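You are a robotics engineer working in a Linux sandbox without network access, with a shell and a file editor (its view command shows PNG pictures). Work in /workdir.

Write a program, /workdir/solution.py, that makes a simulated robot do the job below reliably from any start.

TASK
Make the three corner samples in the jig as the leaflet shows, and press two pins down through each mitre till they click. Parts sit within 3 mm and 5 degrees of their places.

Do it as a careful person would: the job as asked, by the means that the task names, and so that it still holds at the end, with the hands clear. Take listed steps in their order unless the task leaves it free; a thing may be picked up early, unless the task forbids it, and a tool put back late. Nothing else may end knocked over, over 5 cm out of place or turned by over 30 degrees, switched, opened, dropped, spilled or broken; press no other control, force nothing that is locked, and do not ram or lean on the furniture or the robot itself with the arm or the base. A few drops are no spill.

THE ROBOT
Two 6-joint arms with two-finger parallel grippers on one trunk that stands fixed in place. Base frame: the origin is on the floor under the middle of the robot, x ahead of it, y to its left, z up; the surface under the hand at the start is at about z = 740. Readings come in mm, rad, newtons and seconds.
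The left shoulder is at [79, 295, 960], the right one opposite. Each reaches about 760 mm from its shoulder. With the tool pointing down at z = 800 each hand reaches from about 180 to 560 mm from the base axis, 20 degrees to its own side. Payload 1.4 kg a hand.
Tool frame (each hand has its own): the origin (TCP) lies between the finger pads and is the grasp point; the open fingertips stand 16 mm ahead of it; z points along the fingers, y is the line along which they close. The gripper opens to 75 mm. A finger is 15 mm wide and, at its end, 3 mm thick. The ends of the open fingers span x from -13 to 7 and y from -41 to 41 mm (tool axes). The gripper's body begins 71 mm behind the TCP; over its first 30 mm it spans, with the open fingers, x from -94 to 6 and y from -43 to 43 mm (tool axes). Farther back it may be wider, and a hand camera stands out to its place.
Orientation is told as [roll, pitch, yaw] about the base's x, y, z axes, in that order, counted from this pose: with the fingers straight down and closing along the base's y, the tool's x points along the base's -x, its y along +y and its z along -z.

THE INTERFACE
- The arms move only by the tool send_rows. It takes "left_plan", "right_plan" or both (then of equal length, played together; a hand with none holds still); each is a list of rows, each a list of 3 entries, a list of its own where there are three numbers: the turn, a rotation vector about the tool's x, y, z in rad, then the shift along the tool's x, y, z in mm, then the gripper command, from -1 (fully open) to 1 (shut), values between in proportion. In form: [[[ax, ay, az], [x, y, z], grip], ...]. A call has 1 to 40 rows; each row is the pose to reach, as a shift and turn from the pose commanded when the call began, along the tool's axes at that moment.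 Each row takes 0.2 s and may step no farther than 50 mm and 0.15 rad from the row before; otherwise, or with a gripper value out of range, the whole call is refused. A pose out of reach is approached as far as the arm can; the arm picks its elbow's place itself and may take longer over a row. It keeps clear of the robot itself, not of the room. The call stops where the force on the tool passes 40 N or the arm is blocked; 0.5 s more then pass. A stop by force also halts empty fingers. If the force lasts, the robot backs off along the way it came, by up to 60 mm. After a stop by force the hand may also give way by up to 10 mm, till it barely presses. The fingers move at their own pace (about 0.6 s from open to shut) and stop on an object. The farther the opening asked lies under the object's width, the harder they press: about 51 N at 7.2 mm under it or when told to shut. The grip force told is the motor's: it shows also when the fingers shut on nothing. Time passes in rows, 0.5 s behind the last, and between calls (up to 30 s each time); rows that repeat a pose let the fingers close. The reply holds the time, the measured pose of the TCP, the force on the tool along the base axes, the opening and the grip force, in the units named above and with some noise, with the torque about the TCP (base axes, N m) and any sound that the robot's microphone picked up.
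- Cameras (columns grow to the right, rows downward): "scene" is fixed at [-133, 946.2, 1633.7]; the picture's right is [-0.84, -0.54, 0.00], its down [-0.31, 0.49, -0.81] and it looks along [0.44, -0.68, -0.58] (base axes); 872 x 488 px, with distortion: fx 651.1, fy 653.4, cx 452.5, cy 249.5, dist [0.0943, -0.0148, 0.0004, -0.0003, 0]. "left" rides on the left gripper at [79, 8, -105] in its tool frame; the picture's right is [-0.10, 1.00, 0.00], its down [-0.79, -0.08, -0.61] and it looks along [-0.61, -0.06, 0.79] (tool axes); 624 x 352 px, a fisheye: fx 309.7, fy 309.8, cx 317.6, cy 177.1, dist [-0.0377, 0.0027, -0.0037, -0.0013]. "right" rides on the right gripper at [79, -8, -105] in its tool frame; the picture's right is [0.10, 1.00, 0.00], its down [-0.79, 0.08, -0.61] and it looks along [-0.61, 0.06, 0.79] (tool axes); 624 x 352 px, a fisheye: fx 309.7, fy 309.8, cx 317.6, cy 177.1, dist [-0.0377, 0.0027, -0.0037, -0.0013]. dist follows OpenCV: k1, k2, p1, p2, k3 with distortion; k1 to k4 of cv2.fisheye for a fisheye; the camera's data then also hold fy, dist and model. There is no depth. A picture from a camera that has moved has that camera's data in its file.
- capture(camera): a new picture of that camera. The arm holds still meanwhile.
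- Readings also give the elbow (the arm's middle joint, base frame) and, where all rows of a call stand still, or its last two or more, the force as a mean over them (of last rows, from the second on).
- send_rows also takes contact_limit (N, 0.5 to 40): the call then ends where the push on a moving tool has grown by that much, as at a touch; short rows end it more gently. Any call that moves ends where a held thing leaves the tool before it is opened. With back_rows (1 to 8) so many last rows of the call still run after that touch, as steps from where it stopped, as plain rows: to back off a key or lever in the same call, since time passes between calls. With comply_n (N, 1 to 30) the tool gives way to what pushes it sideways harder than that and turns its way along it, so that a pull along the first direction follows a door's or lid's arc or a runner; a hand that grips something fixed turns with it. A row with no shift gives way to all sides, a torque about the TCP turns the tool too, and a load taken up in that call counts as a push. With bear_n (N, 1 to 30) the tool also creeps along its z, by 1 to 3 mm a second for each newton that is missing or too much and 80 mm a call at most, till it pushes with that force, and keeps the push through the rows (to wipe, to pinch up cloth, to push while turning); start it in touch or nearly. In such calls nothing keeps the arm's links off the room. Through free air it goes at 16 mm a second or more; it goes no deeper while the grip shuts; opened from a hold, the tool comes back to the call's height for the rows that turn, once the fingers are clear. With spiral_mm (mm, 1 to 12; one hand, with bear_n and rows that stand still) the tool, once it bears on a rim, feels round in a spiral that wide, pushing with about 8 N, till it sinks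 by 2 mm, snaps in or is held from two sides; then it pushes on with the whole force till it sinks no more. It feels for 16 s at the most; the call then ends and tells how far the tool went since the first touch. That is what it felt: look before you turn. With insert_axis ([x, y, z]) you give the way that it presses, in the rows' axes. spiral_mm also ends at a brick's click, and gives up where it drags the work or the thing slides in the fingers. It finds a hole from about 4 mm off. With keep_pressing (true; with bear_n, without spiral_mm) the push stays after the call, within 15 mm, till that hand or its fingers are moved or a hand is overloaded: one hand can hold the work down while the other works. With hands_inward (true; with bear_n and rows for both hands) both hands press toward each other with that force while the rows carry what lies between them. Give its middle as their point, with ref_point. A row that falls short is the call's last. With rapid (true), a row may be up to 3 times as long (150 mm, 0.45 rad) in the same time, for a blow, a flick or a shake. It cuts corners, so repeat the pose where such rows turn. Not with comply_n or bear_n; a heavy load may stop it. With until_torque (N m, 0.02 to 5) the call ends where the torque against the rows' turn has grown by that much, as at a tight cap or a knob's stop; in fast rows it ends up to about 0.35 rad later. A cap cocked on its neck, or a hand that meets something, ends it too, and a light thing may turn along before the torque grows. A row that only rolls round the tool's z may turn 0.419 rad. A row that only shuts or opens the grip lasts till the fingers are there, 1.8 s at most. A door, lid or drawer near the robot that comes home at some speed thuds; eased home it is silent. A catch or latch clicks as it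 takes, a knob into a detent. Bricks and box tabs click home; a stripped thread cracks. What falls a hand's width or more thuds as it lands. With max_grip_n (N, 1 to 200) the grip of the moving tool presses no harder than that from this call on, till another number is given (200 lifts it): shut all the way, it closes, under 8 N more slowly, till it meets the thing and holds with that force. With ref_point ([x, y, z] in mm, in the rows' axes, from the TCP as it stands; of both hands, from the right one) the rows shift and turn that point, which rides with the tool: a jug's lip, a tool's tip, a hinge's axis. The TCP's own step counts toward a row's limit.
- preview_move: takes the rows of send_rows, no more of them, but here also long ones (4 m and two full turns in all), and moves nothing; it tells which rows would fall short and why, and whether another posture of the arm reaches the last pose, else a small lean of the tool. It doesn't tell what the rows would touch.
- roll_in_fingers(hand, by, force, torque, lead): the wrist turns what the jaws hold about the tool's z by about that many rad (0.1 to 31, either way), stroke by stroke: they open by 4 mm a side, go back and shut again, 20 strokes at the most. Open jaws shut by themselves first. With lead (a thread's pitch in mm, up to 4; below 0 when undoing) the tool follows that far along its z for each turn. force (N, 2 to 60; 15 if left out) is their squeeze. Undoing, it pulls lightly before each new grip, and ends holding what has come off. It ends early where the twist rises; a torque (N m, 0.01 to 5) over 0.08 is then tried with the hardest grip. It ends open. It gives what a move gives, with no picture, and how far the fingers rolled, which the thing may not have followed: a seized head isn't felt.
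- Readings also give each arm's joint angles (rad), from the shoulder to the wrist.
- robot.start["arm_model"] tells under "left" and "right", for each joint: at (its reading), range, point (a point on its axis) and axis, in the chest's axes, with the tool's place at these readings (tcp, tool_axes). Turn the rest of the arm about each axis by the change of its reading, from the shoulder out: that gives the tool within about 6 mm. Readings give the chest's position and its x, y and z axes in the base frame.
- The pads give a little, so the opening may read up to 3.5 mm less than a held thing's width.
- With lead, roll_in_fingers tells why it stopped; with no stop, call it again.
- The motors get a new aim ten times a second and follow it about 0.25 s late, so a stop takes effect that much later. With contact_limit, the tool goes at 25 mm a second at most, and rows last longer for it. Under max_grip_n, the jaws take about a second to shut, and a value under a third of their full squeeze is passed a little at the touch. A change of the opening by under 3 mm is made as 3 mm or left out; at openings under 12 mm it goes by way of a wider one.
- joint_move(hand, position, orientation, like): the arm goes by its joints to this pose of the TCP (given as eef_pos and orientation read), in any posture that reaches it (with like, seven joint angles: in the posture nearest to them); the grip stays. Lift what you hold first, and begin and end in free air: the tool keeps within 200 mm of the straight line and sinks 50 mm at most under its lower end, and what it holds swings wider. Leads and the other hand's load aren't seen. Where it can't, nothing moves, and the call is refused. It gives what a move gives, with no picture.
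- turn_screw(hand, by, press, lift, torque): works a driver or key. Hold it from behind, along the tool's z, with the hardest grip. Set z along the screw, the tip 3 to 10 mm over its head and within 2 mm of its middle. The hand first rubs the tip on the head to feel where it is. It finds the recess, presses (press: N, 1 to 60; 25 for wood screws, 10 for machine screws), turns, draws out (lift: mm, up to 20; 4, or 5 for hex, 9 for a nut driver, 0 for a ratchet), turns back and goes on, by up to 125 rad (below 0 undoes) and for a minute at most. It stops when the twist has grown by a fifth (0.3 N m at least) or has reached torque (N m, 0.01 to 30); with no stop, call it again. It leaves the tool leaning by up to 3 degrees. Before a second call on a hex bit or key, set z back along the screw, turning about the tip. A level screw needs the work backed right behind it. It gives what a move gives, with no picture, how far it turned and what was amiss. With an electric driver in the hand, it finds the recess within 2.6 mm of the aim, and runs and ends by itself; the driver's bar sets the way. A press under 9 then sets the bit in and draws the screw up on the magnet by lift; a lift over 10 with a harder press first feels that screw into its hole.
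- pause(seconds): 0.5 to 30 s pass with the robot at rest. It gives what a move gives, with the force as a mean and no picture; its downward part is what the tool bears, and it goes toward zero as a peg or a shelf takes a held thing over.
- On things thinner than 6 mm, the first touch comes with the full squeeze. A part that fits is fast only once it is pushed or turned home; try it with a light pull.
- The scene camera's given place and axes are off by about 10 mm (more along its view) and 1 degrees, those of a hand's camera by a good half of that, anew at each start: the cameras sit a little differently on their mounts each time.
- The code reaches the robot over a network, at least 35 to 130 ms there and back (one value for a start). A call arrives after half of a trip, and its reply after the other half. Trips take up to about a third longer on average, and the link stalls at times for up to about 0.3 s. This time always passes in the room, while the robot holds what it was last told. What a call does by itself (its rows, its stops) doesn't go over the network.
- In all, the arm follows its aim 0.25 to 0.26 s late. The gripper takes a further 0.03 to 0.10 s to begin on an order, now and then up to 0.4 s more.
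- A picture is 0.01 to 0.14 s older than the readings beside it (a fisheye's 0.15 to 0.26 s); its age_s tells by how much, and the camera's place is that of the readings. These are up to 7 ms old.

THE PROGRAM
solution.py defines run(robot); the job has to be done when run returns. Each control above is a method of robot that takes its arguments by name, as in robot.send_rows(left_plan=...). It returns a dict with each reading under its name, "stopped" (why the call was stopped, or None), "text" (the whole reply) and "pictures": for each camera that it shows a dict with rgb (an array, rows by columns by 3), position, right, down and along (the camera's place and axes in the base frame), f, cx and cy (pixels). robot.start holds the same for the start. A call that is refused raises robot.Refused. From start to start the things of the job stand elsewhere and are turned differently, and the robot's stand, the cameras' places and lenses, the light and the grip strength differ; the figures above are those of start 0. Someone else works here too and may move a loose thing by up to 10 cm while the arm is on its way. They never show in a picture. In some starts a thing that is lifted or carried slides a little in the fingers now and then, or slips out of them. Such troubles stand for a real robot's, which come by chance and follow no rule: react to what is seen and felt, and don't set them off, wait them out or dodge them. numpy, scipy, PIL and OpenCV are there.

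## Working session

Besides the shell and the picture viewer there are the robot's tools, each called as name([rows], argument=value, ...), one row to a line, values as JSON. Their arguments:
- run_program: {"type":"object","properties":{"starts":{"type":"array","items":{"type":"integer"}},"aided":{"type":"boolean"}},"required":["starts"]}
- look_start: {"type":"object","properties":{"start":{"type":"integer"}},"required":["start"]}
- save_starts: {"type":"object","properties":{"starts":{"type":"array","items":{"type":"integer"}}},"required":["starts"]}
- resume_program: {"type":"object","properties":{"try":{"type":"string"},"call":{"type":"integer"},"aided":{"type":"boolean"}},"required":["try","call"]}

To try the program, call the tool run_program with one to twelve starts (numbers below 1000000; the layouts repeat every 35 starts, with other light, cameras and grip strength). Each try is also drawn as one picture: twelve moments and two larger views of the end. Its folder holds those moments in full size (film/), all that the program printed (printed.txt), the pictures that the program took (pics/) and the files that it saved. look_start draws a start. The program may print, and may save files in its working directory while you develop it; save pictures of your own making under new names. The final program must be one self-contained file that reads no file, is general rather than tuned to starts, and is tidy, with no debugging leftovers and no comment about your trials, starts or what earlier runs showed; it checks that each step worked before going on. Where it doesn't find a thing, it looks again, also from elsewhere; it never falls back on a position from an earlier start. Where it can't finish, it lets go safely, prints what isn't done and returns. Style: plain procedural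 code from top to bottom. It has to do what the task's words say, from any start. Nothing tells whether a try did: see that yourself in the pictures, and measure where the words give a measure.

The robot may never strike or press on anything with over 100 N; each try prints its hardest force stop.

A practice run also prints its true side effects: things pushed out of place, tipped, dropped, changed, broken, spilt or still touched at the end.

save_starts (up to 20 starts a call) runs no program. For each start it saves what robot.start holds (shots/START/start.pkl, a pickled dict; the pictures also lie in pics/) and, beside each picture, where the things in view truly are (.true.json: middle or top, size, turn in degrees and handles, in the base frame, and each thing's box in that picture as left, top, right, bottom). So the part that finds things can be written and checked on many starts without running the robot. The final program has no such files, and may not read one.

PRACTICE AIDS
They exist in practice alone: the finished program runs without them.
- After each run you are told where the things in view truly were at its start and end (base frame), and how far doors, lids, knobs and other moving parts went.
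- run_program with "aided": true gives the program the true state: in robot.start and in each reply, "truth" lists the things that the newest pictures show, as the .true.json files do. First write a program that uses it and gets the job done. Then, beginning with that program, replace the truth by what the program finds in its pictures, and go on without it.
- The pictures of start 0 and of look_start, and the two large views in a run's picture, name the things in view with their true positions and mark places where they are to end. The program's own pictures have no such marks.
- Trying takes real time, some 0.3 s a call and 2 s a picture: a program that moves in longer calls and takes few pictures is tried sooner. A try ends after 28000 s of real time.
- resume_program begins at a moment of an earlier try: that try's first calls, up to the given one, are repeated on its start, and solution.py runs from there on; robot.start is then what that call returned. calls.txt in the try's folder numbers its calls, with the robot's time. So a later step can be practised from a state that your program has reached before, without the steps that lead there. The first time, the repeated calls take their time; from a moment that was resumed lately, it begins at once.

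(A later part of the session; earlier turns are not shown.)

```bash
cd /workdir && cat src/e_plan.py
```

```text
# ---------------------------------------------------------------- keeping clear of things

def missing_legs():
    return [leg for leg in S['legs'] if leg['pose'] is None and all(S[hand]['holds'] is not leg for hand in HANDS)]


def obstacles(without=None):
    """All that stands in the room, in one set of solids."""
    items = [(S['board body'], EYE), (S['jig body'], S['jig']), (S['room body'], EYE), (S['shelf body'], inv(S['board']))]
    items += [(leg['body'], leg['pose']) for leg in S['legs'] if leg['pose'] is not None and leg is not without]
    items += [(S['pin body'], shift(top)) for top in S['pins'] if top is not None]
    items += [(S['unseen body'], EYE)] * bool(missing_legs())
    corners = np.vstack([apply(T, body['corners']) for body, T in items])
    return {'planes': np.vstack([body['planes'][:, np.arange(7) % body['planes'].shape[1]] @ inv(T) for body, T in items]),
            'low': corners.min(1), 'high': corners.max(1), 'frame': np.vstack([apply(T, body['frame']) for body, T in items])}


def clearance(world, items, far=10.0):
    """The least distance between the items and the world's solids, up to far."""
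    least = far
    for body, T in items:
        points = apply(T, body['frame'])
        low, high = points.min(0) - far, points.max(0) + far
        near = ((world['high'] > low) & (world['low'] < high)).all(1)
        if near.any():
            others = world['frame'][world['frame'][:, 2] > low[2]]
            others = others[((others > low) & (others < high)).all(1)]
            least = min(least, depths(world['planes'][near], points).min(),
                        depths(body['planes'], apply(inv(T), others)).min(initial=far))
    return least


def hand_solids(T, gap):
    return hand_items(T, gap)[:2] + [(S['housing body'], T)]


def arm_clearance(world, hand, q):
    joints = apply(inv(S['board']), chain(hand, q)[1])
    return depths(world['planes'], np.vstack([np.linspace(joints[2], joints[3], 5), joints[4]])).min() - 50


def raised(hand, q, height):
    """Joint angles with the tool so much higher, and as much nearer as that takes."""
    T = forward(hand, q)
    inward = unit([60 - T[0, 3], 300 * SIDE[hand] - T[1, 3], 0])
    for pull in range(0, 200, 15):
        higher = inverse(hand, shift(height * UP + pull * inward) @ T)
        if joint_margins(higher).min() > 0.02:
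            return higher
    return q - [0, height / 450, 0, 0, 0, 0]


def route(hand, goal):
    """Joint angles from here to the goal, low but clear of all that is known."""
    arm, world = S[hand], obstacles()

    def room(q):
        T = tool_at(hand, q)
        held = [(arm['holds']['body'], T @ arm['grasp'])] if arm['holds'] else []
        return min(clearance(world, hand_solids(T, arm['gap']) + held, 30), arm_clearance(world, hand, q))

    ends = [(forward(hand, q)[:3, 3], room(q)) for q in (arm['q'], goal)]
    best = -np.inf, None
    for rise, fall in sorted(grid(*[[0, 40, 90, 160]] * 2).tolist(), key=sum):
        corners = [arm['q'], raised(hand, arm['q'], rise), raised(hand, goal, fall), goal]
        path = [q for a, b in zip(corners, corners[1:]) for q in between(hand, a, b, 22, 0.12)]
        spare = np.inf
        for q in path:
            place = forward(hand, q)[:3, 3]
            spare = min(spare, room(q) - min([28] + [0.7 * free - 1 + 0.12 * norm(place - end) for end, free in ends]))
            if spare < min(best[0], 0):
                break
        if spare > best[0]:
            best = spare, path
        if spare >= 0:
            break
    return best[1]


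# ---------------------------------------------------------------- choosing grasps

PAD = np.array([0.5, 0.0, 11.0])  # the point of the pads that is set on a leg
BACK_OFF = shift((0, 0, -45))
MOVE_COST = 3.0


def leg_grasps(kind):
    """Tool poses in a leg's frame, with the width that is gripped and a cost."""
    thick, wide, long = np.eye(3)[LEG_AXES[kind]]
    spots = [(thick, wide, w * wide + a * long, 17.8, 0.15 * (w > 5) + (a / 70) ** 2)
             for w in (9, 2) for a in range(-40, 31, 10) if a < 26 + w]
    spots += [(wide, thick, t * thick + a * long, 29.8, 0.3 + (a / 70) ** 2) for t in (-2, 2) for a in (-35, -20, -5, 10)]
    corners = S['leg body'][kind, 'red']['corners'].reshape(-1, 3)
    grasps = []
    for closing, other, spot, width, cost in spots:
        for angle in np.radians(np.arange(0, 360, 10)):
            z = np.cos(angle) * long + np.sin(angle) * other
            if ((corners - spot) @ z).min() > -56:
                for y in (closing, -closing):
                    R = np.column_stack([np.cross(y, z), y, z])
                    grasps.append((pose(R, spot - R @ PAD), width, cost))
    return dict(zip(('pose', 'width', 'cost'), map(np.array, zip(*grasps))))


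def posture_cost(q):
    """Grows as the arm stretches out, the wrist rolls aside or a joint nears its stop."""
    tight = np.maximum(0.35 - joint_margins(q), 0) / 0.25
    return (tight ** 2).sum(-1) + np.maximum(1.15 - q[..., 2], 0) ** 2 * 1.5 + 0.4 * (q[..., 4] - np.pi / 2) ** 2


def tools_at(place, grasps):
    """The tool's poses for grasps of a leg at a place; a skew turns each about its pads."""
    T = place['pose'] @ grasps
    pads = T[..., :3, :3] @ PAD + T[..., :3, 3]
    T[..., :3, :3] = place.get('skew', np.eye(3)) @ T[..., :3, :3]
    T[..., :3, 3] = pads - T[..., :3, :3] @ PAD
    return T


def rough_costs(place, grasps):
    """For each hand and grasp at a place: a cost by lean and posture, endless where it clearly cannot be had."""
    T = tools_at(place, grasps['pose'])
    costs = np.full((2, len(T)), np.inf, np.float32)
    lowest = (T[:, 2, :3] @ S['housing body']['corners'][:, :8].reshape(-1, 3).T).min(1) + T[:, 2, 3]
    tips = T[:, 2, 3] + 16 * T[:, 2, 2] - 6 * np.abs(T[:, 2, 0]) - np.abs(T[:, 2, 1]) * (grasps['width'] / 2 + 5)
    usable = np.nonzero((T[:, 2, 2] < 0.05) & (np.abs(T[:, 2, 1]) < 0.8) & (np.minimum(lowest, tips) > place['floor']))[0]
    lean = np.arccos(np.clip(-T[usable, 2, 2], -1, 1))
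    for k, hand in enumerate(HANDS):
        q = inverse(hand, S[hand]['stand'] @ T[usable])
        cost = place['cost'] + grasps['cost'][usable] + 0.7 * lean ** 2 + posture_cost(q) + 0.25
        costs[k, usable] = np.where(joint_margins(q).min(1) > -0.05, cost, np.inf)
    return costs.ravel()


def true_cost(world, leg, place, hand, T, width):
    """What posture and nearness to things add at this tool pose; endless if the tool cannot come, grip and go."""
    way = [joints_for(hand, shift(step) @ T) for step in place['way']] + [joints_for(hand, T @ BACK_OFF)]
    q = joints_for(hand, T)
    if q is None or any(other is None for other in way) or arm_clearance(world, hand, q) < 0:
        return np.inf
    opening = width + place['spread']
    poses = [(T @ shift((0, 0, -back)), opening) for back in (0, 15, 30, 45)] + [(T, width)]
    free = 10.0
    for tool, gap in poses + [(shift(step) @ T, width) for step in place['way']]:
        free = min(free, clearance(world, hand_solids(tool, gap)))
        if free < 1.0:
            return np.inf
    return max(map(posture_cost, way + [q])) - posture_cost(inverse(hand, S[hand]['stand'] @ T)) + (max(7 - free, 0) / 5) ** 2


def seat_places(leg):
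    """Ways to leave a leg in its seat: all the way down, or let go early where the fingers or the reach call for it."""
    if leg['kind'] == 'upright':
        return [{'pose': shift(lift * UP) @ seat(leg), 'cost': 0.03 * lift, 'spread': 9, 'floor': POCKET_RIM,
                 'way': [(0, 3, 52 - lift), (-40, 8, 58 - lift)], 'seat': True} for lift in (0, 8, 16, 24, 30)]
    ways = [(0, 0, 0, 0), (0, 0, 3, 0.2), (0, 0, 6, 0.5), (10, -0.3, 9, 1.5), (20, -1.5, 12, 3), (30, -3, 13, 5)]
    return [{'pose': seat(leg) @ pose(rot_y(-np.radians(tilt)), (x, 0, lift)), 'cost': cost, 'spread': 9, 'floor': CHANNEL_RIM,
             'way': [(0, 1.5, 22 - lift), (-30, 1.5, 30 - lift)], 'seat': True} for tilt, x, lift, cost in ways]


def start_places(leg, skewed):
    """The leg where it is. Jaws that come askew straighten it as they shut, which lets the arm reach farther."""
    long = leg['pose'][:3, LEG_AXES[leg['kind']][2]]
    skews = grid([0, 0.25, -0.25, 0.5, -0.5] if abs(long[2]) < 0.5 else [0], [0, 0.3, -0.3, 0.55, -0.55])
    return [{'pose': leg['pose'], 'skew': rot_z(yaw) @ rot_vec(long * roll), 'cost': (2 + 8 * np.hypot(roll, yaw)) * bool(roll or yaw),
             'spread': 14 + 30 * np.hypot(roll, yaw), 'floor': -9, 'way': [(0, 0, 25)]} for roll, yaw in (skews if skewed else skews[:1])]


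def resting_places(leg, world):
    """Free places on the board where the leg can be set down to be gripped anew: on its square end, or as it lies."""
    standing = np.eye(3) if leg['kind'] == 'upright' else rot_x(np.pi / 2)
    R = leg['pose'][:3, :3]
    up = np.eye(3)[np.abs(R[2]).argmax()] * np.sign(R[2, np.abs(R[2]).argmax()])
    level = rot_vec(unit(np.cross(R @ up, UP)) * np.arccos(np.clip(R[2] @ up, -1, 1))) @ R
    places = []
    for R in [standing] + [level] * int(standing[2] @ up < 0.5):
        height = -(leg['body']['frame'] @ R[2]).min()
        for x, y in np.vstack([grid([-120], np.arange(-240, 241, 60)), grid([-30, 50], [-245, 240])]):
            for yaw in np.radians(np.arange(0, 360, 30)):
                T = pose(rot_z(yaw) @ R, (x, y, height))
                if clearance(world, [(leg['body'], shift((0, 0, 8)) @ T)], 8) > 7:
                    places.append({'pose': T, 'cost': 0.0, 'spread': 14, 'floor': 0, 'way': [(0, 0, 25)]})
    return places


def cheapest_moves(costs, starts, goals):
    """The cheapest chain of (place, grasp, next place) from the first rows of costs to the next ones, by way of the rest."""
    ahead = np.full(len(costs), np.inf, np.float32)
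    ahead[starts:starts + goals] = 0
    layers = []
    for _ in range(1 if len(costs) == starts + goals else 4):
        carry = costs + ahead[:, None]
        total = costs + carry.min(0) + MOVE_COST
        layers.append((carry, total))
        ahead = total.min(1)
        first = ahead[:starts].copy()
        ahead[:starts], ahead[starts:starts + goals] = np.inf, 0
        if first.min() < MOVE_COST * (len(layers) + 1) + 2:
            break
    place, moves = first.argmin(), []
    for carry, total in layers[::-1]:
        if not starts <= place < starts + goals:
            grasp = total[place].argmin()
            moves.append((place, grasp, carry[:, grasp].argmin()))
            place = moves[-1][2]
    return first.min(), moves


def plan_move(leg):
    """The next move that brings the leg toward its seat: hand, grasp, width, from where and to where. None if none does."""
    grasps, world, seats = S['grasps'][leg['kind']], obstacles(leg), seat_places(leg)
    count, found = len(grasps['cost']), None
    for skewed, by_rests in ((False, False), (False, True), (True, True)):
        starts = start_places(leg, skewed)
        places = starts + seats + (resting_places(leg, world) if by_rests else [])
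        costs = np.array([rough_costs(place, grasps) for place in places])
        columns = np.nonzero(np.isfinite(costs).sum(0) > 1)[0]
        costs, checked = costs[:, columns], set()
        while len(columns):
            total, moves = cheapest_moves(costs, len(starts), len(seats))
            unchecked = {(place, grasp) for a, grasp, b in moves for place in (a, b)} - checked
            if total == np.inf or not unchecked:
                break
            for place, grasp in unchecked:
                k, g = divmod(columns[grasp], count)
                T = tools_at(places[place], grasps['pose'][g])
                costs[place, grasp] += true_cost(world, leg, places[place], HANDS[k], T, grasps['width'][g]) - 0.25
            checked |= unchecked
        if len(columns) and total < np.inf:
            k, g = divmod(columns[moves[0][1]], count)
            found = {'hand': HANDS[k], 'grasp': grasps['pose'][g], 'width': grasps['width'][g], 'from': places[moves[0][0]],
                     'to': places[moves[0][2]], 'cost': total, 'moves': len(moves), 'checked': len(checked)}
            if total < 2 * MOVE_COST + 2.5 or by_rests:
                break
    return found
```

```bash
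cd /workdir && cat src/f_find.py src/g_legs.py
```

```text
# ---------------------------------------------------------------- choosing views

TABLE_SPOTS = grid(np.arange(-200, 241, 40), np.arange(-460, 501, 40), [10])
JIG_BOX = np.array([[JIG_X - 18, -185, 0], [JIG_X + 18, 185, CHANNEL_RIM]])


def viewpoints(hand):
    """Postures high over the table from which the hand may look: joint angles, and the camera's poses."""
    turns = [tool_pose((0, 0, 0), *turn) for turn in grid(np.arange(-1.5, 1.6, 0.5), [-0.7, -0.35, 0, 0.35])]
    places = grid(np.arange(-330, 101, 60), np.arange(-40, 501, 90) * SIDE[hand], [170, 240, 310])
    tools = (np.array([shift(place) for place in places])[:, None] @ turns).reshape(-1, 4, 4)
    q, cameras = inverse(hand, S['board'] @ tools), tools @ S[hand]['mount']
    ahead = np.minimum((S['board'] @ tools)[:, 0, 3], (S['board'] @ cameras)[:, 0, 3])
    keep = (joint_margins(q).min(1) > 0.2) & (posture_cost(q) < 0.8) & (ahead > 190)
    return q[keep], cameras[keep]


def sight(hand, cameras, spots, near):
    """How well each camera pose shows each spot, from 0 to 1, and the ways from the spots to the cameras."""
    arm = S[hand]
    ways = cameras[:, None, :3, 3] - spots + 1e-6
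    uv = project(arm['lens'], -ways @ cameras[:, :3, :3])
    walls = (JIG_BOX[:, None, None] - spots) / ways
    hidden = np.maximum(walls.min(0).max(2), 0) < walls.max(0).min(2)
    return sample(arm['open view'], uv / 4) * ~hidden * np.minimum(near / norm(ways), 1) ** 2, unit(ways)


def open_view(hand):
    """A small map of the picture: 1 where the open hand leaves the view free, fading to 0 at the borders."""
    arm = S[hand]
    uv = grid(np.arange(0, 352, 4.0), np.arange(0, 624, 4.0))[:, ::-1]
    own = cast(seen_from(arm['mount'], hand_items(EYE, 75)), pixel_rays(arm['lens'], uv))[1] >= 0
    free = (in_frame(arm['lens'], uv) & ~own).reshape(88, 156).astype(np.uint8)
    free[-1] = 0
    return np.minimum(cv2.distanceTransform(free, cv2.DIST_L2, 3) / 7, 1)


def look_for(spots, near, pictures, hands=HANDS):
    """Takes the picture that adds most to what the pictures so far show of the spots."""
    choices = []
    for hand in hands:
        q, cameras = viewpoints(hand)
        gain, ways = sight(hand, cameras, spots, near)
        gain /= np.sqrt(gain.mean(0) + 0.02)
        for picture in pictures:
            had, way = sight(picture['hand'], picture['pose'][None], spots, near)
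            gain *= (1 - 0.55 * had) * (1 - np.minimum(2.5 * had, 0.9) * np.exp(-(norm(ways - way) / 0.4) ** 2))
        marks = sight(hand, cameras, grid([-100, 0], np.arange(-300, 301, 100), [10]), 330)[0].sum(1)
        gain = gain.sum(1) * np.minimum(0.3 + marks / 4, 1) / (1 + 0.05 * norm(q - S[hand]['q']))
        choices.append((gain.max(), hand, q[gain.argmax()]))
    _, hand, q = max(choices)
    park(OTHER[hand])
    rise(hand)
    S[hand]['opening'] = 75.0
    follow(hand, route(hand, q))
    pictures.append(look(hand))


# ---------------------------------------------------------------- finding the legs

# A shade is a pixel's lightness, redness and blueness, as logarithms counted from the board's blue: middle and spread.
SHADES = {'blue': ((-0.1, 0, 0), (0.35, 0.04, 0.035)), 'green': ((-0.25, -0.03, -0.27), (0.35, 0.05, 0.045)),
          'wood': ((-0.3, 0.41, -0.49), (0.7, 0.07, 0.08)), 'paper': ((0.4, 0.2, -0.24), (0.2, 0.07, 0.08)),
          'dark': ((-1.3, 0.17, -0.14), (0.4, 0.12, 0.08)), 'grey': ((-0.4, 0.15, -0.15), (0.4, 0.06, 0.06)),
          'red': ((-1.0, 0.6, -0.08), (0.5, 0.2, 0.1))}
VOXEL = 5.0
VOLUME_LOW, VOLUME_SHAPE = np.array([-220.0, -480.0, -12.0]), (99, 209, 24)
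LEG_SPOTS = np.array([(v, w, a) for v in (-6.5, 0, 6.5) for w in (-10, -3, 5, 12.5) for a in np.arange(-47, 50, 8.5)
                      if a < w + 33 and (w > -9 or v == 0)])  # inside an upright leg
LIKE_UPRIGHT = {'upright': EYE, 'lying': pose(rot_z(np.pi) @ rot_x(np.pi / 2))}  # gives either kind the same outline
RESTS = [(np.eye(3), 50), (rot_x(np.pi / 2), 15), (rot_x(-np.pi / 2), 15), (rot_y(np.pi / 2), 9), (rot_y(-np.pi / 2), 9)]


def likeness(shades, name):
    middle, spread = SHADES[name]
    return (1 + (((shades - middle) / spread) ** 2).sum(-1) / 6) ** -4


def weigh_pixels(picture):
    """Adds half-size maps to a located picture: its shades, the known scene's distance, and votes for or against a leg."""
    uv = grid(np.arange(0, 352, 2.0), np.arange(0, 624, 2.0))[:, ::-1]
    distance, _, material, _ = cast(seen_from(picture['pose'], world_items()) + picture['own'], pixel_rays(picture, uv))
    distance = np.where(in_frame(picture, uv), np.minimum(distance, 2000), 0).reshape(176, 312).astype(np.float32)
    blue, green, wood, hand, unknown = [material.reshape(176, 312) == MATERIAL[name] for name in ('blue', 'green', 'wood', 'hand', 'unknown')]
    logs = np.log(picture['soft'][::2, ::2] + 8)
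    if blue.sum() > 500:
        S[picture['hand']]['blue'] = np.median(logs[blue], 0)
    shades = ((logs - S[picture['hand']]['blue']) @ [[1 / 3, 1, 0], [1 / 3, -1, -1], [1 / 3, 0, 1]]).astype(np.float32)
    table = likeness(shades, 'blue') + likeness(shades, 'green') + likeness(shades, 'paper') * ~(blue | wood)
    leg = np.max([likeness(shades, name) for name in ('dark', 'grey', 'red')], 0)
    around = gaussian_filter(1.0 * (distance > 0) * ~hand * (table + 0.03 > leg), 12) / (gaussian_filter(1.0 * (distance > 0) * ~hand, 12) + 1e-3)
    stray = np.select([blue | wood, green | unknown], [0.0, np.clip(1.4 - 2 * around, 0.1, 1)], 1.0)
    scene = table + cv2.dilate(wood * 1.0, np.ones((3, 3))) * likeness(shades, 'wood')
    scene += cv2.dilate(stray, np.ones((3, 3))) * leg
    picture.update(shades=shades, votes=((leg - scene) / (leg + scene + 0.02)).astype(np.float32),
                   depth=cv2.erode(distance, np.ones((3, 3))))


def leg_volume(pictures):
    """For each voxel over the table: up to 1 where all views show a leg, below 0 where any shows the bare scene."""
    centres = VOLUME_LOW + VOXEL * grid(*map(np.arange, VOLUME_SHAPE))
    votes, voters = np.zeros(len(centres)), np.full(len(centres), 0.8)
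    for picture in pictures:
        P = apply(inv(picture['pose']), centres)
        uv = project(picture, P)
        vote, depth = sample(np.dstack([picture['votes'], picture['depth']]), uv / 2).T
        vote *= in_frame(picture, uv) * (norm(P) < depth + 8) * np.minimum(350 / norm(P), 1) ** 2
        votes, voters = votes + np.where(vote < 0, 2 * vote, vote), voters + np.abs(vote)
    volume = np.maximum(votes / voters, -0.4)
    for body in (S['board body'], S['jig body']):
        for low, high in zip(body['low'], body['high']):
            volume[((centres > low + 1) & (centres < high - 1)).all(1)] = -0.6
    return volume.reshape(VOLUME_SHAPE), centres


def on_board(p):
    return (np.abs(p[..., :2]) < (164.5, 429.6)).all(-1)


def best_fill(volume, R, p, height=None):
    """Breeds poses of the leg's shape till it fills the voted voxels best. With a height, it rests on the board or the table."""
    random = np.random.default_rng(0)
    for spread in np.geomspace(1, 0.1, 10):
        if height:
            p = np.c_[p[:, :2], height - 9.0 * ~on_board(p)]
        spots = (LEG_SPOTS @ R.transpose(0, 2, 1) + p[:, None] - VOLUME_LOW) / VOXEL
        full = map_coordinates(volume, np.moveaxis(spots, -1, 0), order=1, cval=-0.4).mean(1)
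        best, parents = pose(R[full.argmax()], p[full.argmax()]), np.resize(np.argsort(-full)[:15], 240)
        steps = random.normal(size=(240, 6)) * [5, 5, 8, 0.12, 0.12, 0.5] * spread * (np.arange(240) >= 15)[:, None]
        steps = steps.reshape(-1, 2, 3) @ R[parents].transpose(0, 2, 1)
        R, p = Rotation.from_rotvec(steps[:, 1] * (UP if height else 1)).as_matrix() @ R[parents], p[parents] + steps[:, 0]
    return {'pose': best, 'full': full.max() - 0.08 * (not height), 'rests': bool(height)}


def leg_shapes(volume, seed):
    """The ways in which a leg's shape may fill the voted voxels round a seed: resting on any side, or leaning."""
    yaws, alongs = grid(np.arange(0, np.pi, 0.1), np.arange(-36, 37, 12)).T
    turns, shapes = Rotation.from_rotvec(np.outer(yaws, UP)).as_matrix(), []
    for R, height in RESTS:
        shapes.append(best_fill(volume, turns @ R, seed + alongs[:, None] * (turns @ R)[..., 2], height))
        T = shapes[-1]['pose']
        shapes.append(best_fill(volume, (rot_z(np.pi) @ T[:3, :3])[None], T[None, :3, 3], height))
    R = Rotation.random(2240, random_state=0).as_matrix()
    free = best_fill(volume, R, seed + np.tile(alongs, 10)[:, None] * R[..., 2])
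    if max(shape['full'] for shape in shapes) < free['full'] + 0.1 * ~on_board(seed):
        shapes += [dict(free, pose=free['pose'] @ np.diag(flip)) for flip in grid(*[(1, -1)] * 3, [1]) if flip.prod() > 0]
    shapes.sort(key=lambda shape: -shape['full'])
    shapes = [shape for shape in shapes[:10] if shape['full'] > shapes[0]['full'] - 0.2]
    standing = [shape for shape in shapes if shape['rests'] and shape['pose'][2, 2] > 0.5][:1]
    return shapes + [dict(shape, pose=shape['pose'] @ pose(rot_z(k * np.pi / 4))) for shape in standing for k in (1, 2, 3, 5, 6, 7)]


def covered(body, T, picture):
    """The votes, shades and materials of the pixels where a body at T would show, their areas and how they face up."""
    T = inv(picture['pose']) @ T
    outline = project(picture, apply(T, body['frame'])) / 2
    low, high = np.clip([outline.min(0), outline.max(0) + 1], 0, (312, 176)).astype(int)
    u, v = grid(*map(np.arange, low, high)).T
    distance, _, material, normal = cast([(body, T)], pixel_rays(picture, 2 * np.c_[u, v]))
    shown = distance < picture['depth'][v, u] + 8
    return {'votes': picture['votes'][v, u][shown], 'shades': picture['shades'][v, u][shown], 'material': material[shown],
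            'area': (np.minimum(distance[shown], 330) * 2 / picture['f']) ** 2, 'facing': normal[shown] @ picture['pose'][2, :3]}


def colour_misfits(parts):
    """How far the covered pixels are from each colour of leg."""
    sides = np.vstack([np.c_[part['shades'], part['facing']][(part['material'] != MATERIAL['cut']) & (part['votes'] > -0.3)]
                       for part in parts] + [[-0.9, 0.2, 0, 0]])
    light, red = np.median(sides[:, 0] - 0.55 * np.maximum(sides[:, 3], 0)), np.percentile(sides[:, 1], (50, 65, 80)).mean()
    return {'red': np.hypot(max(light + 1.1, 0) / 0.3, max(0.32 - red, 0) / 0.06),
            'grey': np.hypot(max(-0.7 - light, 0) / 0.25, max(red - 0.19, 0) / 0.06),
            'black': np.hypot(max(light + 1.2, 0) / 0.25, max(red - 0.2, 0) / 0.06)}


def at_rest(T):
    """The pose with its small tilt taken out and set on the board or the table, if it is near to that."""
    k = np.abs(T[2, :3]).argmax()
    flat = pose(rot_vec(np.cross(T[:3, k] * np.sign(T[2, k]), UP)) @ T[:3, :3], T[:3, 3])
    flat[2, 3] = min((50, 15, 9), key=lambda height: abs(height - 9 * ~on_board(T[:3, 3]) - T[2, 3])) - 9 * ~on_board(T[:3, 3])
    return flat if abs(T[2, k]) > 0.997 and abs(flat[2, 3] - T[2, 3]) < 2.5 else T


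def judge_leg(kind, colour, outline, rests, pictures, reaches):
    """Fits a leg with about this outline to the pictures' edges, and rates the fit."""
    leg = {'body': S['leg body'][kind, colour]}
    spread = (5, 5, 0.3, 0.01, 0.01, 0.2) if rests and on_board(outline[:3, 3]) else (5, 5, 4, 0.12, 0.12, 0.2)
    fit = fit_leg(leg, outline @ LIKE_UPRIGHT[kind], pictures, spread, reaches)
    parts = [covered(leg['body'], fit['pose'], picture) for picture in pictures]
    cover = np.mean([part['votes'] @ part['area'] for part in parts]) / 2000
    return dict(fit, kind=kind, rests=rests, outline=fit['pose'] @ inv(LIKE_UPRIGHT[kind]), parts=parts, cover=cover,
                worth=fit['score'] + 0.5 * cover + 0.1 * (fit['pose'][2, 2] > 0.9))


def unlike(fit, other):
    return norm(offset(fit['outline'], other['outline']) / np.repeat([6, 0.3], 3)) > 1


def read_leg(shapes, pictures):
    """The best fit of either kind among the shapes, its lead over other outlines, and the misfit of each colour."""
    parts = [covered(S['leg body']['upright', 'grey'], shapes[0]['pose'], picture) for picture in pictures]
    shown = np.array([np.sqrt(len(part['area']) * part['area'].sum()) for part in parts])
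    best = [k for k in np.argsort(-shown)[:5] if shown[k] >= 0.25 * shown.max()]
    pictures, misfits = [pictures[k] for k in best], colour_misfits([parts[k] for k in best])
    colour, fits, outlines = min(misfits, key=misfits.get), [], []
    for shape in shapes:
        kinds = [kind for kind in LEG_AXES if (shape['pose'] @ LIKE_UPRIGHT[kind])[2, 2] > 0.9] or LEG_AXES
        lifts = (0, 8) if shape['rests'] and not on_board(shape['pose'][:3, 3]) else (0,)
        fits += [judge_leg(kind, colour, shift(lift * UP) @ shape['pose'], shape['rests'], pictures, (10, 5))
                 for kind in kinds for lift in lifts]
    for fit in sorted(fits, key=lambda fit: -fit['worth']):
        if all(unlike(fit, other) for other in outlines):
            outlines.append(fit)
    fits = [judge_leg(kind, colour, fit['outline'], fit['rests'], pictures, (5, 3)) for fit in outlines[:3] for kind in LEG_AXES]
    fits.sort(key=lambda fit: -fit['worth'])
    return {'best': fits[0], 'lead': fits[0]['worth'] - max([fit['worth'] for fit in fits if unlike(fit, fits[0])], default=0),
            'misfits': colour_misfits(fits[0]['parts']), 'views': len(pictures), **{fit['kind']: fit for fit in fits[::-1]}}


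def leg_readings(pictures, count):
    """So many things in the pictures that might be legs and are not yet known."""
    for picture in pictures:
        weigh_pixels(picture)
    (volume, centres), readings = leg_volume(pictures), []
    for _ in range(count):
        seed = centres[(gaussian_filter(volume, 1.3) - 0.7 * gaussian_filter(volume, 4)).argmax()]
        shapes = leg_shapes(volume, seed)
        if shapes[0]['full'] > 0:
            readings.append(read_leg(shapes, pictures))
        T = readings[-1]['best']['outline'] if shapes[0]['full'] > 0 else shapes[0]['pose']
        volume.ravel()[(np.abs((centres - T[:3, 3]) @ T[:3, :3]) < [15, 20, 56]).all(1) | (norm(centres - seed) < 18)] = -0.4
    return sorted(readings, key=lambda reading: -reading['best']['worth'])


def name_legs(readings, strictness):
    """Gives the missing legs the poses of those readings that leave no doubt, the clearest first. Gives the other readings."""
    while missing_legs():
        known = np.array([leg['pose'][:3, 3] for leg in S['legs'] if leg['pose'] is not None]).reshape(-1, 3)
        readings = [reading for reading in readings if (norm(known - reading['best']['pose'][:3, 3]) > 17).all()]
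        clearest = 0.06 * strictness, None, None
        for reading in readings:
            worths = [reading[leg['kind']]['worth'] - 0.08 * reading['misfits'][leg['colour']] for leg in missing_legs()]
            leg, (second, first) = missing_legs()[np.argmax(worths)], np.sort(worths + [0])[-2:]
            fit = reading[leg['kind']]
            clear = fit['score'] > 0.28 + 0.07 * strictness and fit['cover'] > 0.12 and reading['lead'] >= 0.06 * strictness
            fitting = reading['misfits'][leg['colour']] < 2 - 0.7 * strictness and reading['best']['worth'] - fit['worth'] < 0.2 - 0.15 * strictness
            if clear and fitting and reading['views'] > 1 and first - second > clearest[0]:
                clearest = first - second, leg, fit
        if clearest[1] is None:
            break
        clearest[1]['pose'] = at_rest(clearest[2]['pose'])
    return readings


def find_legs(pictures):
    """Finds the missing legs in these pictures and in as many more as that takes. Tells whether all were found."""
    for strictness in (1, 1, 0.7, 0.5, 0.2, 0, 0):
        doubtful = name_legs(leg_readings(pictures, len(missing_legs()) + 3), strictness)
        if not missing_legs():
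            return True
        for reading in doubtful[:len(missing_legs())]:
            for _ in range(2 if reading['best']['score'] > 0.2 else 1):
                look_for(apply(reading['best']['outline'], LEG_SPOTS[::20]), 200, pictures)
        if strictness < 1 or len(doubtful) < len(missing_legs()):
            for _ in range(2):
                look_for(TABLE_SPOTS, 350, pictures)
    return False


def survey():
    """Looks over the whole table with both hands and finds the six legs."""
    pictures = []
    for hand in HANDS:
        jump(hand, parked(hand))
    for hand in HANDS:
        for _ in range(6):
            look_for(TABLE_SPOTS[TABLE_SPOTS[:, 1] * SIDE[hand] > -70], 350, pictures, [hand])
    return find_legs(pictures)


def find_again(leg, place):
    """Looks for a leg that is not where it was thought to be, first round a place."""
    pictures, leg['pose'] = [], None
    for _ in range(4):
        look_for(TABLE_SPOTS[norm((TABLE_SPOTS - place)[:, :2]) < 150], 280, pictures)
    return find_legs(pictures)


# ---------------------------------------------------------------- handling the legs

def move_to(hand, T):
    q = joints_for(hand, T)
    return q is not None and follow(hand, route(hand, q))


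def slide_to(hand, T, step=10.0):
    path = line(hand, T, step)
    return path is not None and follow(hand, path)


def rise(hand):
    """Takes the hand up over the highest leg, if one is missing and might stand anywhere."""
    low = 150 - tool_now(hand)[2, 3]
    if low > 15 and missing_legs():
        follow(hand, between(hand, S[hand]['q'], raised(hand, S[hand]['q'], low), 20))


def parked(hand):
    return inverse(hand, tool_pose((250, 430 * SIDE[hand], 1020), 0.5 * SIDE[hand]))


def park(hand):
    if np.abs(parked(hand) - S[hand]['q']).max() > 0.1:
        rise(hand)
        follow(hand, route(hand, parked(hand)))


def fit_leg(leg, T, pictures, spread, reaches):
    """Refines a leg's pose T in located pictures; spread is its doubt along and about the board's axes."""
    others = [item for item in world_items() if item[0] is not leg['body']]
    backdrops = [seen_from(picture['pose'], others) + picture['own'] for picture in pictures]
    axes = np.kron(np.eye(2), T[:3, :3])

    def views(X):
        return [(picture, seen_from(picture['pose'], [(leg['body'], X)]) + backdrop, (0,))
                for picture, backdrop in zip(pictures, backdrops)]

    return refine(T, views, axes.T @ firmness(*spread) @ axes, reaches)


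def fit_grasp(hand, picture):
    """Measures how the held leg sits in the fingers. Tells whether it was seen there."""
    arm = S[hand]
    backdrop = seen_from(picture['pose'], world_items()) + seen_from(arm['mount'], hand_items(EYE, arm['gap']))
    axes = np.kron(np.eye(2), arm['grasp'][:3, :3])

    def views(grasp):
        return [(picture, seen_from(arm['mount'], [(arm['holds']['body'], grasp)]) + backdrop, (0,))]

    fit = refine(arm['grasp'], views, axes.T @ firmness(2, 0.4, 2, 0.01, 0.04, 0.01) @ axes, (10, 5, 3))
    print('  grasp fit %.2f %d' % (fit['score'], fit['due']), offset(fit['pose'], arm['grasp']) * [1, 1, 1, 1e3, 1e3, 1e3])
    if fit['score'] > 0.3:
        arm['grasp'] = fit['pose']
    return fit['score'] > 0.3


def between_pads(grasp):
    """A leg's pose in the tool's frame, once the pads have squared and centred it."""
    k = np.abs(grasp[1, :3]).argmax()
    grasp = turned_about(PAD, np.cross(grasp[:3, k] * np.sign(grasp[1, k]), (0, 1, 0))) @ grasp
    return shift((0, -grasp[1, 3], 0)) @ grasp


def pick(leg, move):
    hand, arm = move['hand'], S[move['hand']]
    arm['opening'] = move['width'] + move['from']['spread']
    T = tools_at(move['from'], move['grasp'])
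    move_to(hand, T @ BACK_OFF)
    for _ in range(2):
        fit = fit_leg(leg, leg['pose'], [look(hand)], (3, 3, 0.3, 0.01, 0.01, 0.08), (12, 6, 3))
        print('  leg fit %.2f %d' % (fit['score'], fit['due']), offset(fit['pose'], leg['pose']) * [1, 1, 1, 1e3, 1e3, 1e3])
        if fit['score'] < 0.3:
            return False
        leg['pose'] = fit['pose']
        T = tools_at(dict(move['from'], pose=leg['pose']), move['grasp'])
        slide_to(hand, T @ shift((0, 0, -14)))
    slide_to(hand, T)
    print('  settle', settle(hand, T, PAD, (1.5, 1.2, 0.03), 6), offset(tool_now(hand), T))
    grasp = inv(tool_now(hand)) @ leg['pose']
    set_gap(hand, 0.0)
    print('  gap', arm['gap'], arm['squeeze'])
    if abs(arm['gap'] - move['width'] + 1) > 3.5:
        return False
    arm['holds'], arm['grasp'], leg['pose'] = leg, between_pads(grasp), None
    slide_to(hand, shift(25 * UP) @ T)
    return fit_grasp(hand, look(hand))


def carry_to(hand, T, within=None):
    """Takes the held leg straight to a pose."""
    arm = S[hand]
    goal = T @ inv(arm['grasp'])
    slide_to(hand, goal)
    if within:
        r = settle(hand, goal, apply(arm['grasp'], (0, 0, -45 * (arm['holds']['kind'] == 'upright'))), within, 8)
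        print('  settle', r, offset(tool_now(hand) @ arm['grasp'], T) * [1, 1, 1, 1e3, 1e3, 1e3])


def let_go(hand, opening):
    arm = S[hand]
    leg, T = arm['holds'], tool_now(hand)
    set_gap(hand, opening)
    leg['pose'], arm['holds'] = T @ arm['grasp'], None
    slide_to(hand, T @ BACK_OFF)


def put(leg, move):
    hand, arm, place = move['hand'], S[move['hand']], move['to']
    way = [shift(step) @ place['pose'] for step in place['way'][::-1]]
    move_to(hand, way[0] @ inv(arm['grasp']))
    fit_grasp(hand, look(hand))
    if 'seat' in place:
        carry_to(hand, way[1])
        fit_grasp(hand, look(hand))
        above = shift((0, 1.0, place['way'][0][2] - 4)) @ place['pose']
        carry_to(hand, above, (0.8, 1.5, 0.015))
    else:
        carry_to(hand, shift(5 * UP) @ place['pose'], (3, 1.5, 0.015))
    carry_to(hand, shift(-1.5 * UP) @ place['pose'])
    print('  down', offset(tool_now(hand) @ arm['grasp'], place['pose']) * [1, 1, 1, 1e3, 1e3, 1e3], arm['force'], arm['lag'] * 1e3)
    fit_grasp(hand, look(hand))
    let_go(hand, move['width'] + place['spread'])
    fit = fit_leg(leg, seat(leg) if 'seat' in place else leg['pose'], [look(hand)], (3, 3, 3, 0.05, 0.05, 0.05), (12, 6, 3))
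    print('  put fit %.2f %d' % (fit['score'], fit['due']), offset(fit['pose'], seat(leg) if 'seat' in place else place['pose']) * [1, 1, 1, 1e3, 1e3, 1e3])
    leg['pose'] = fit['pose']
    return 'seat' in place
```

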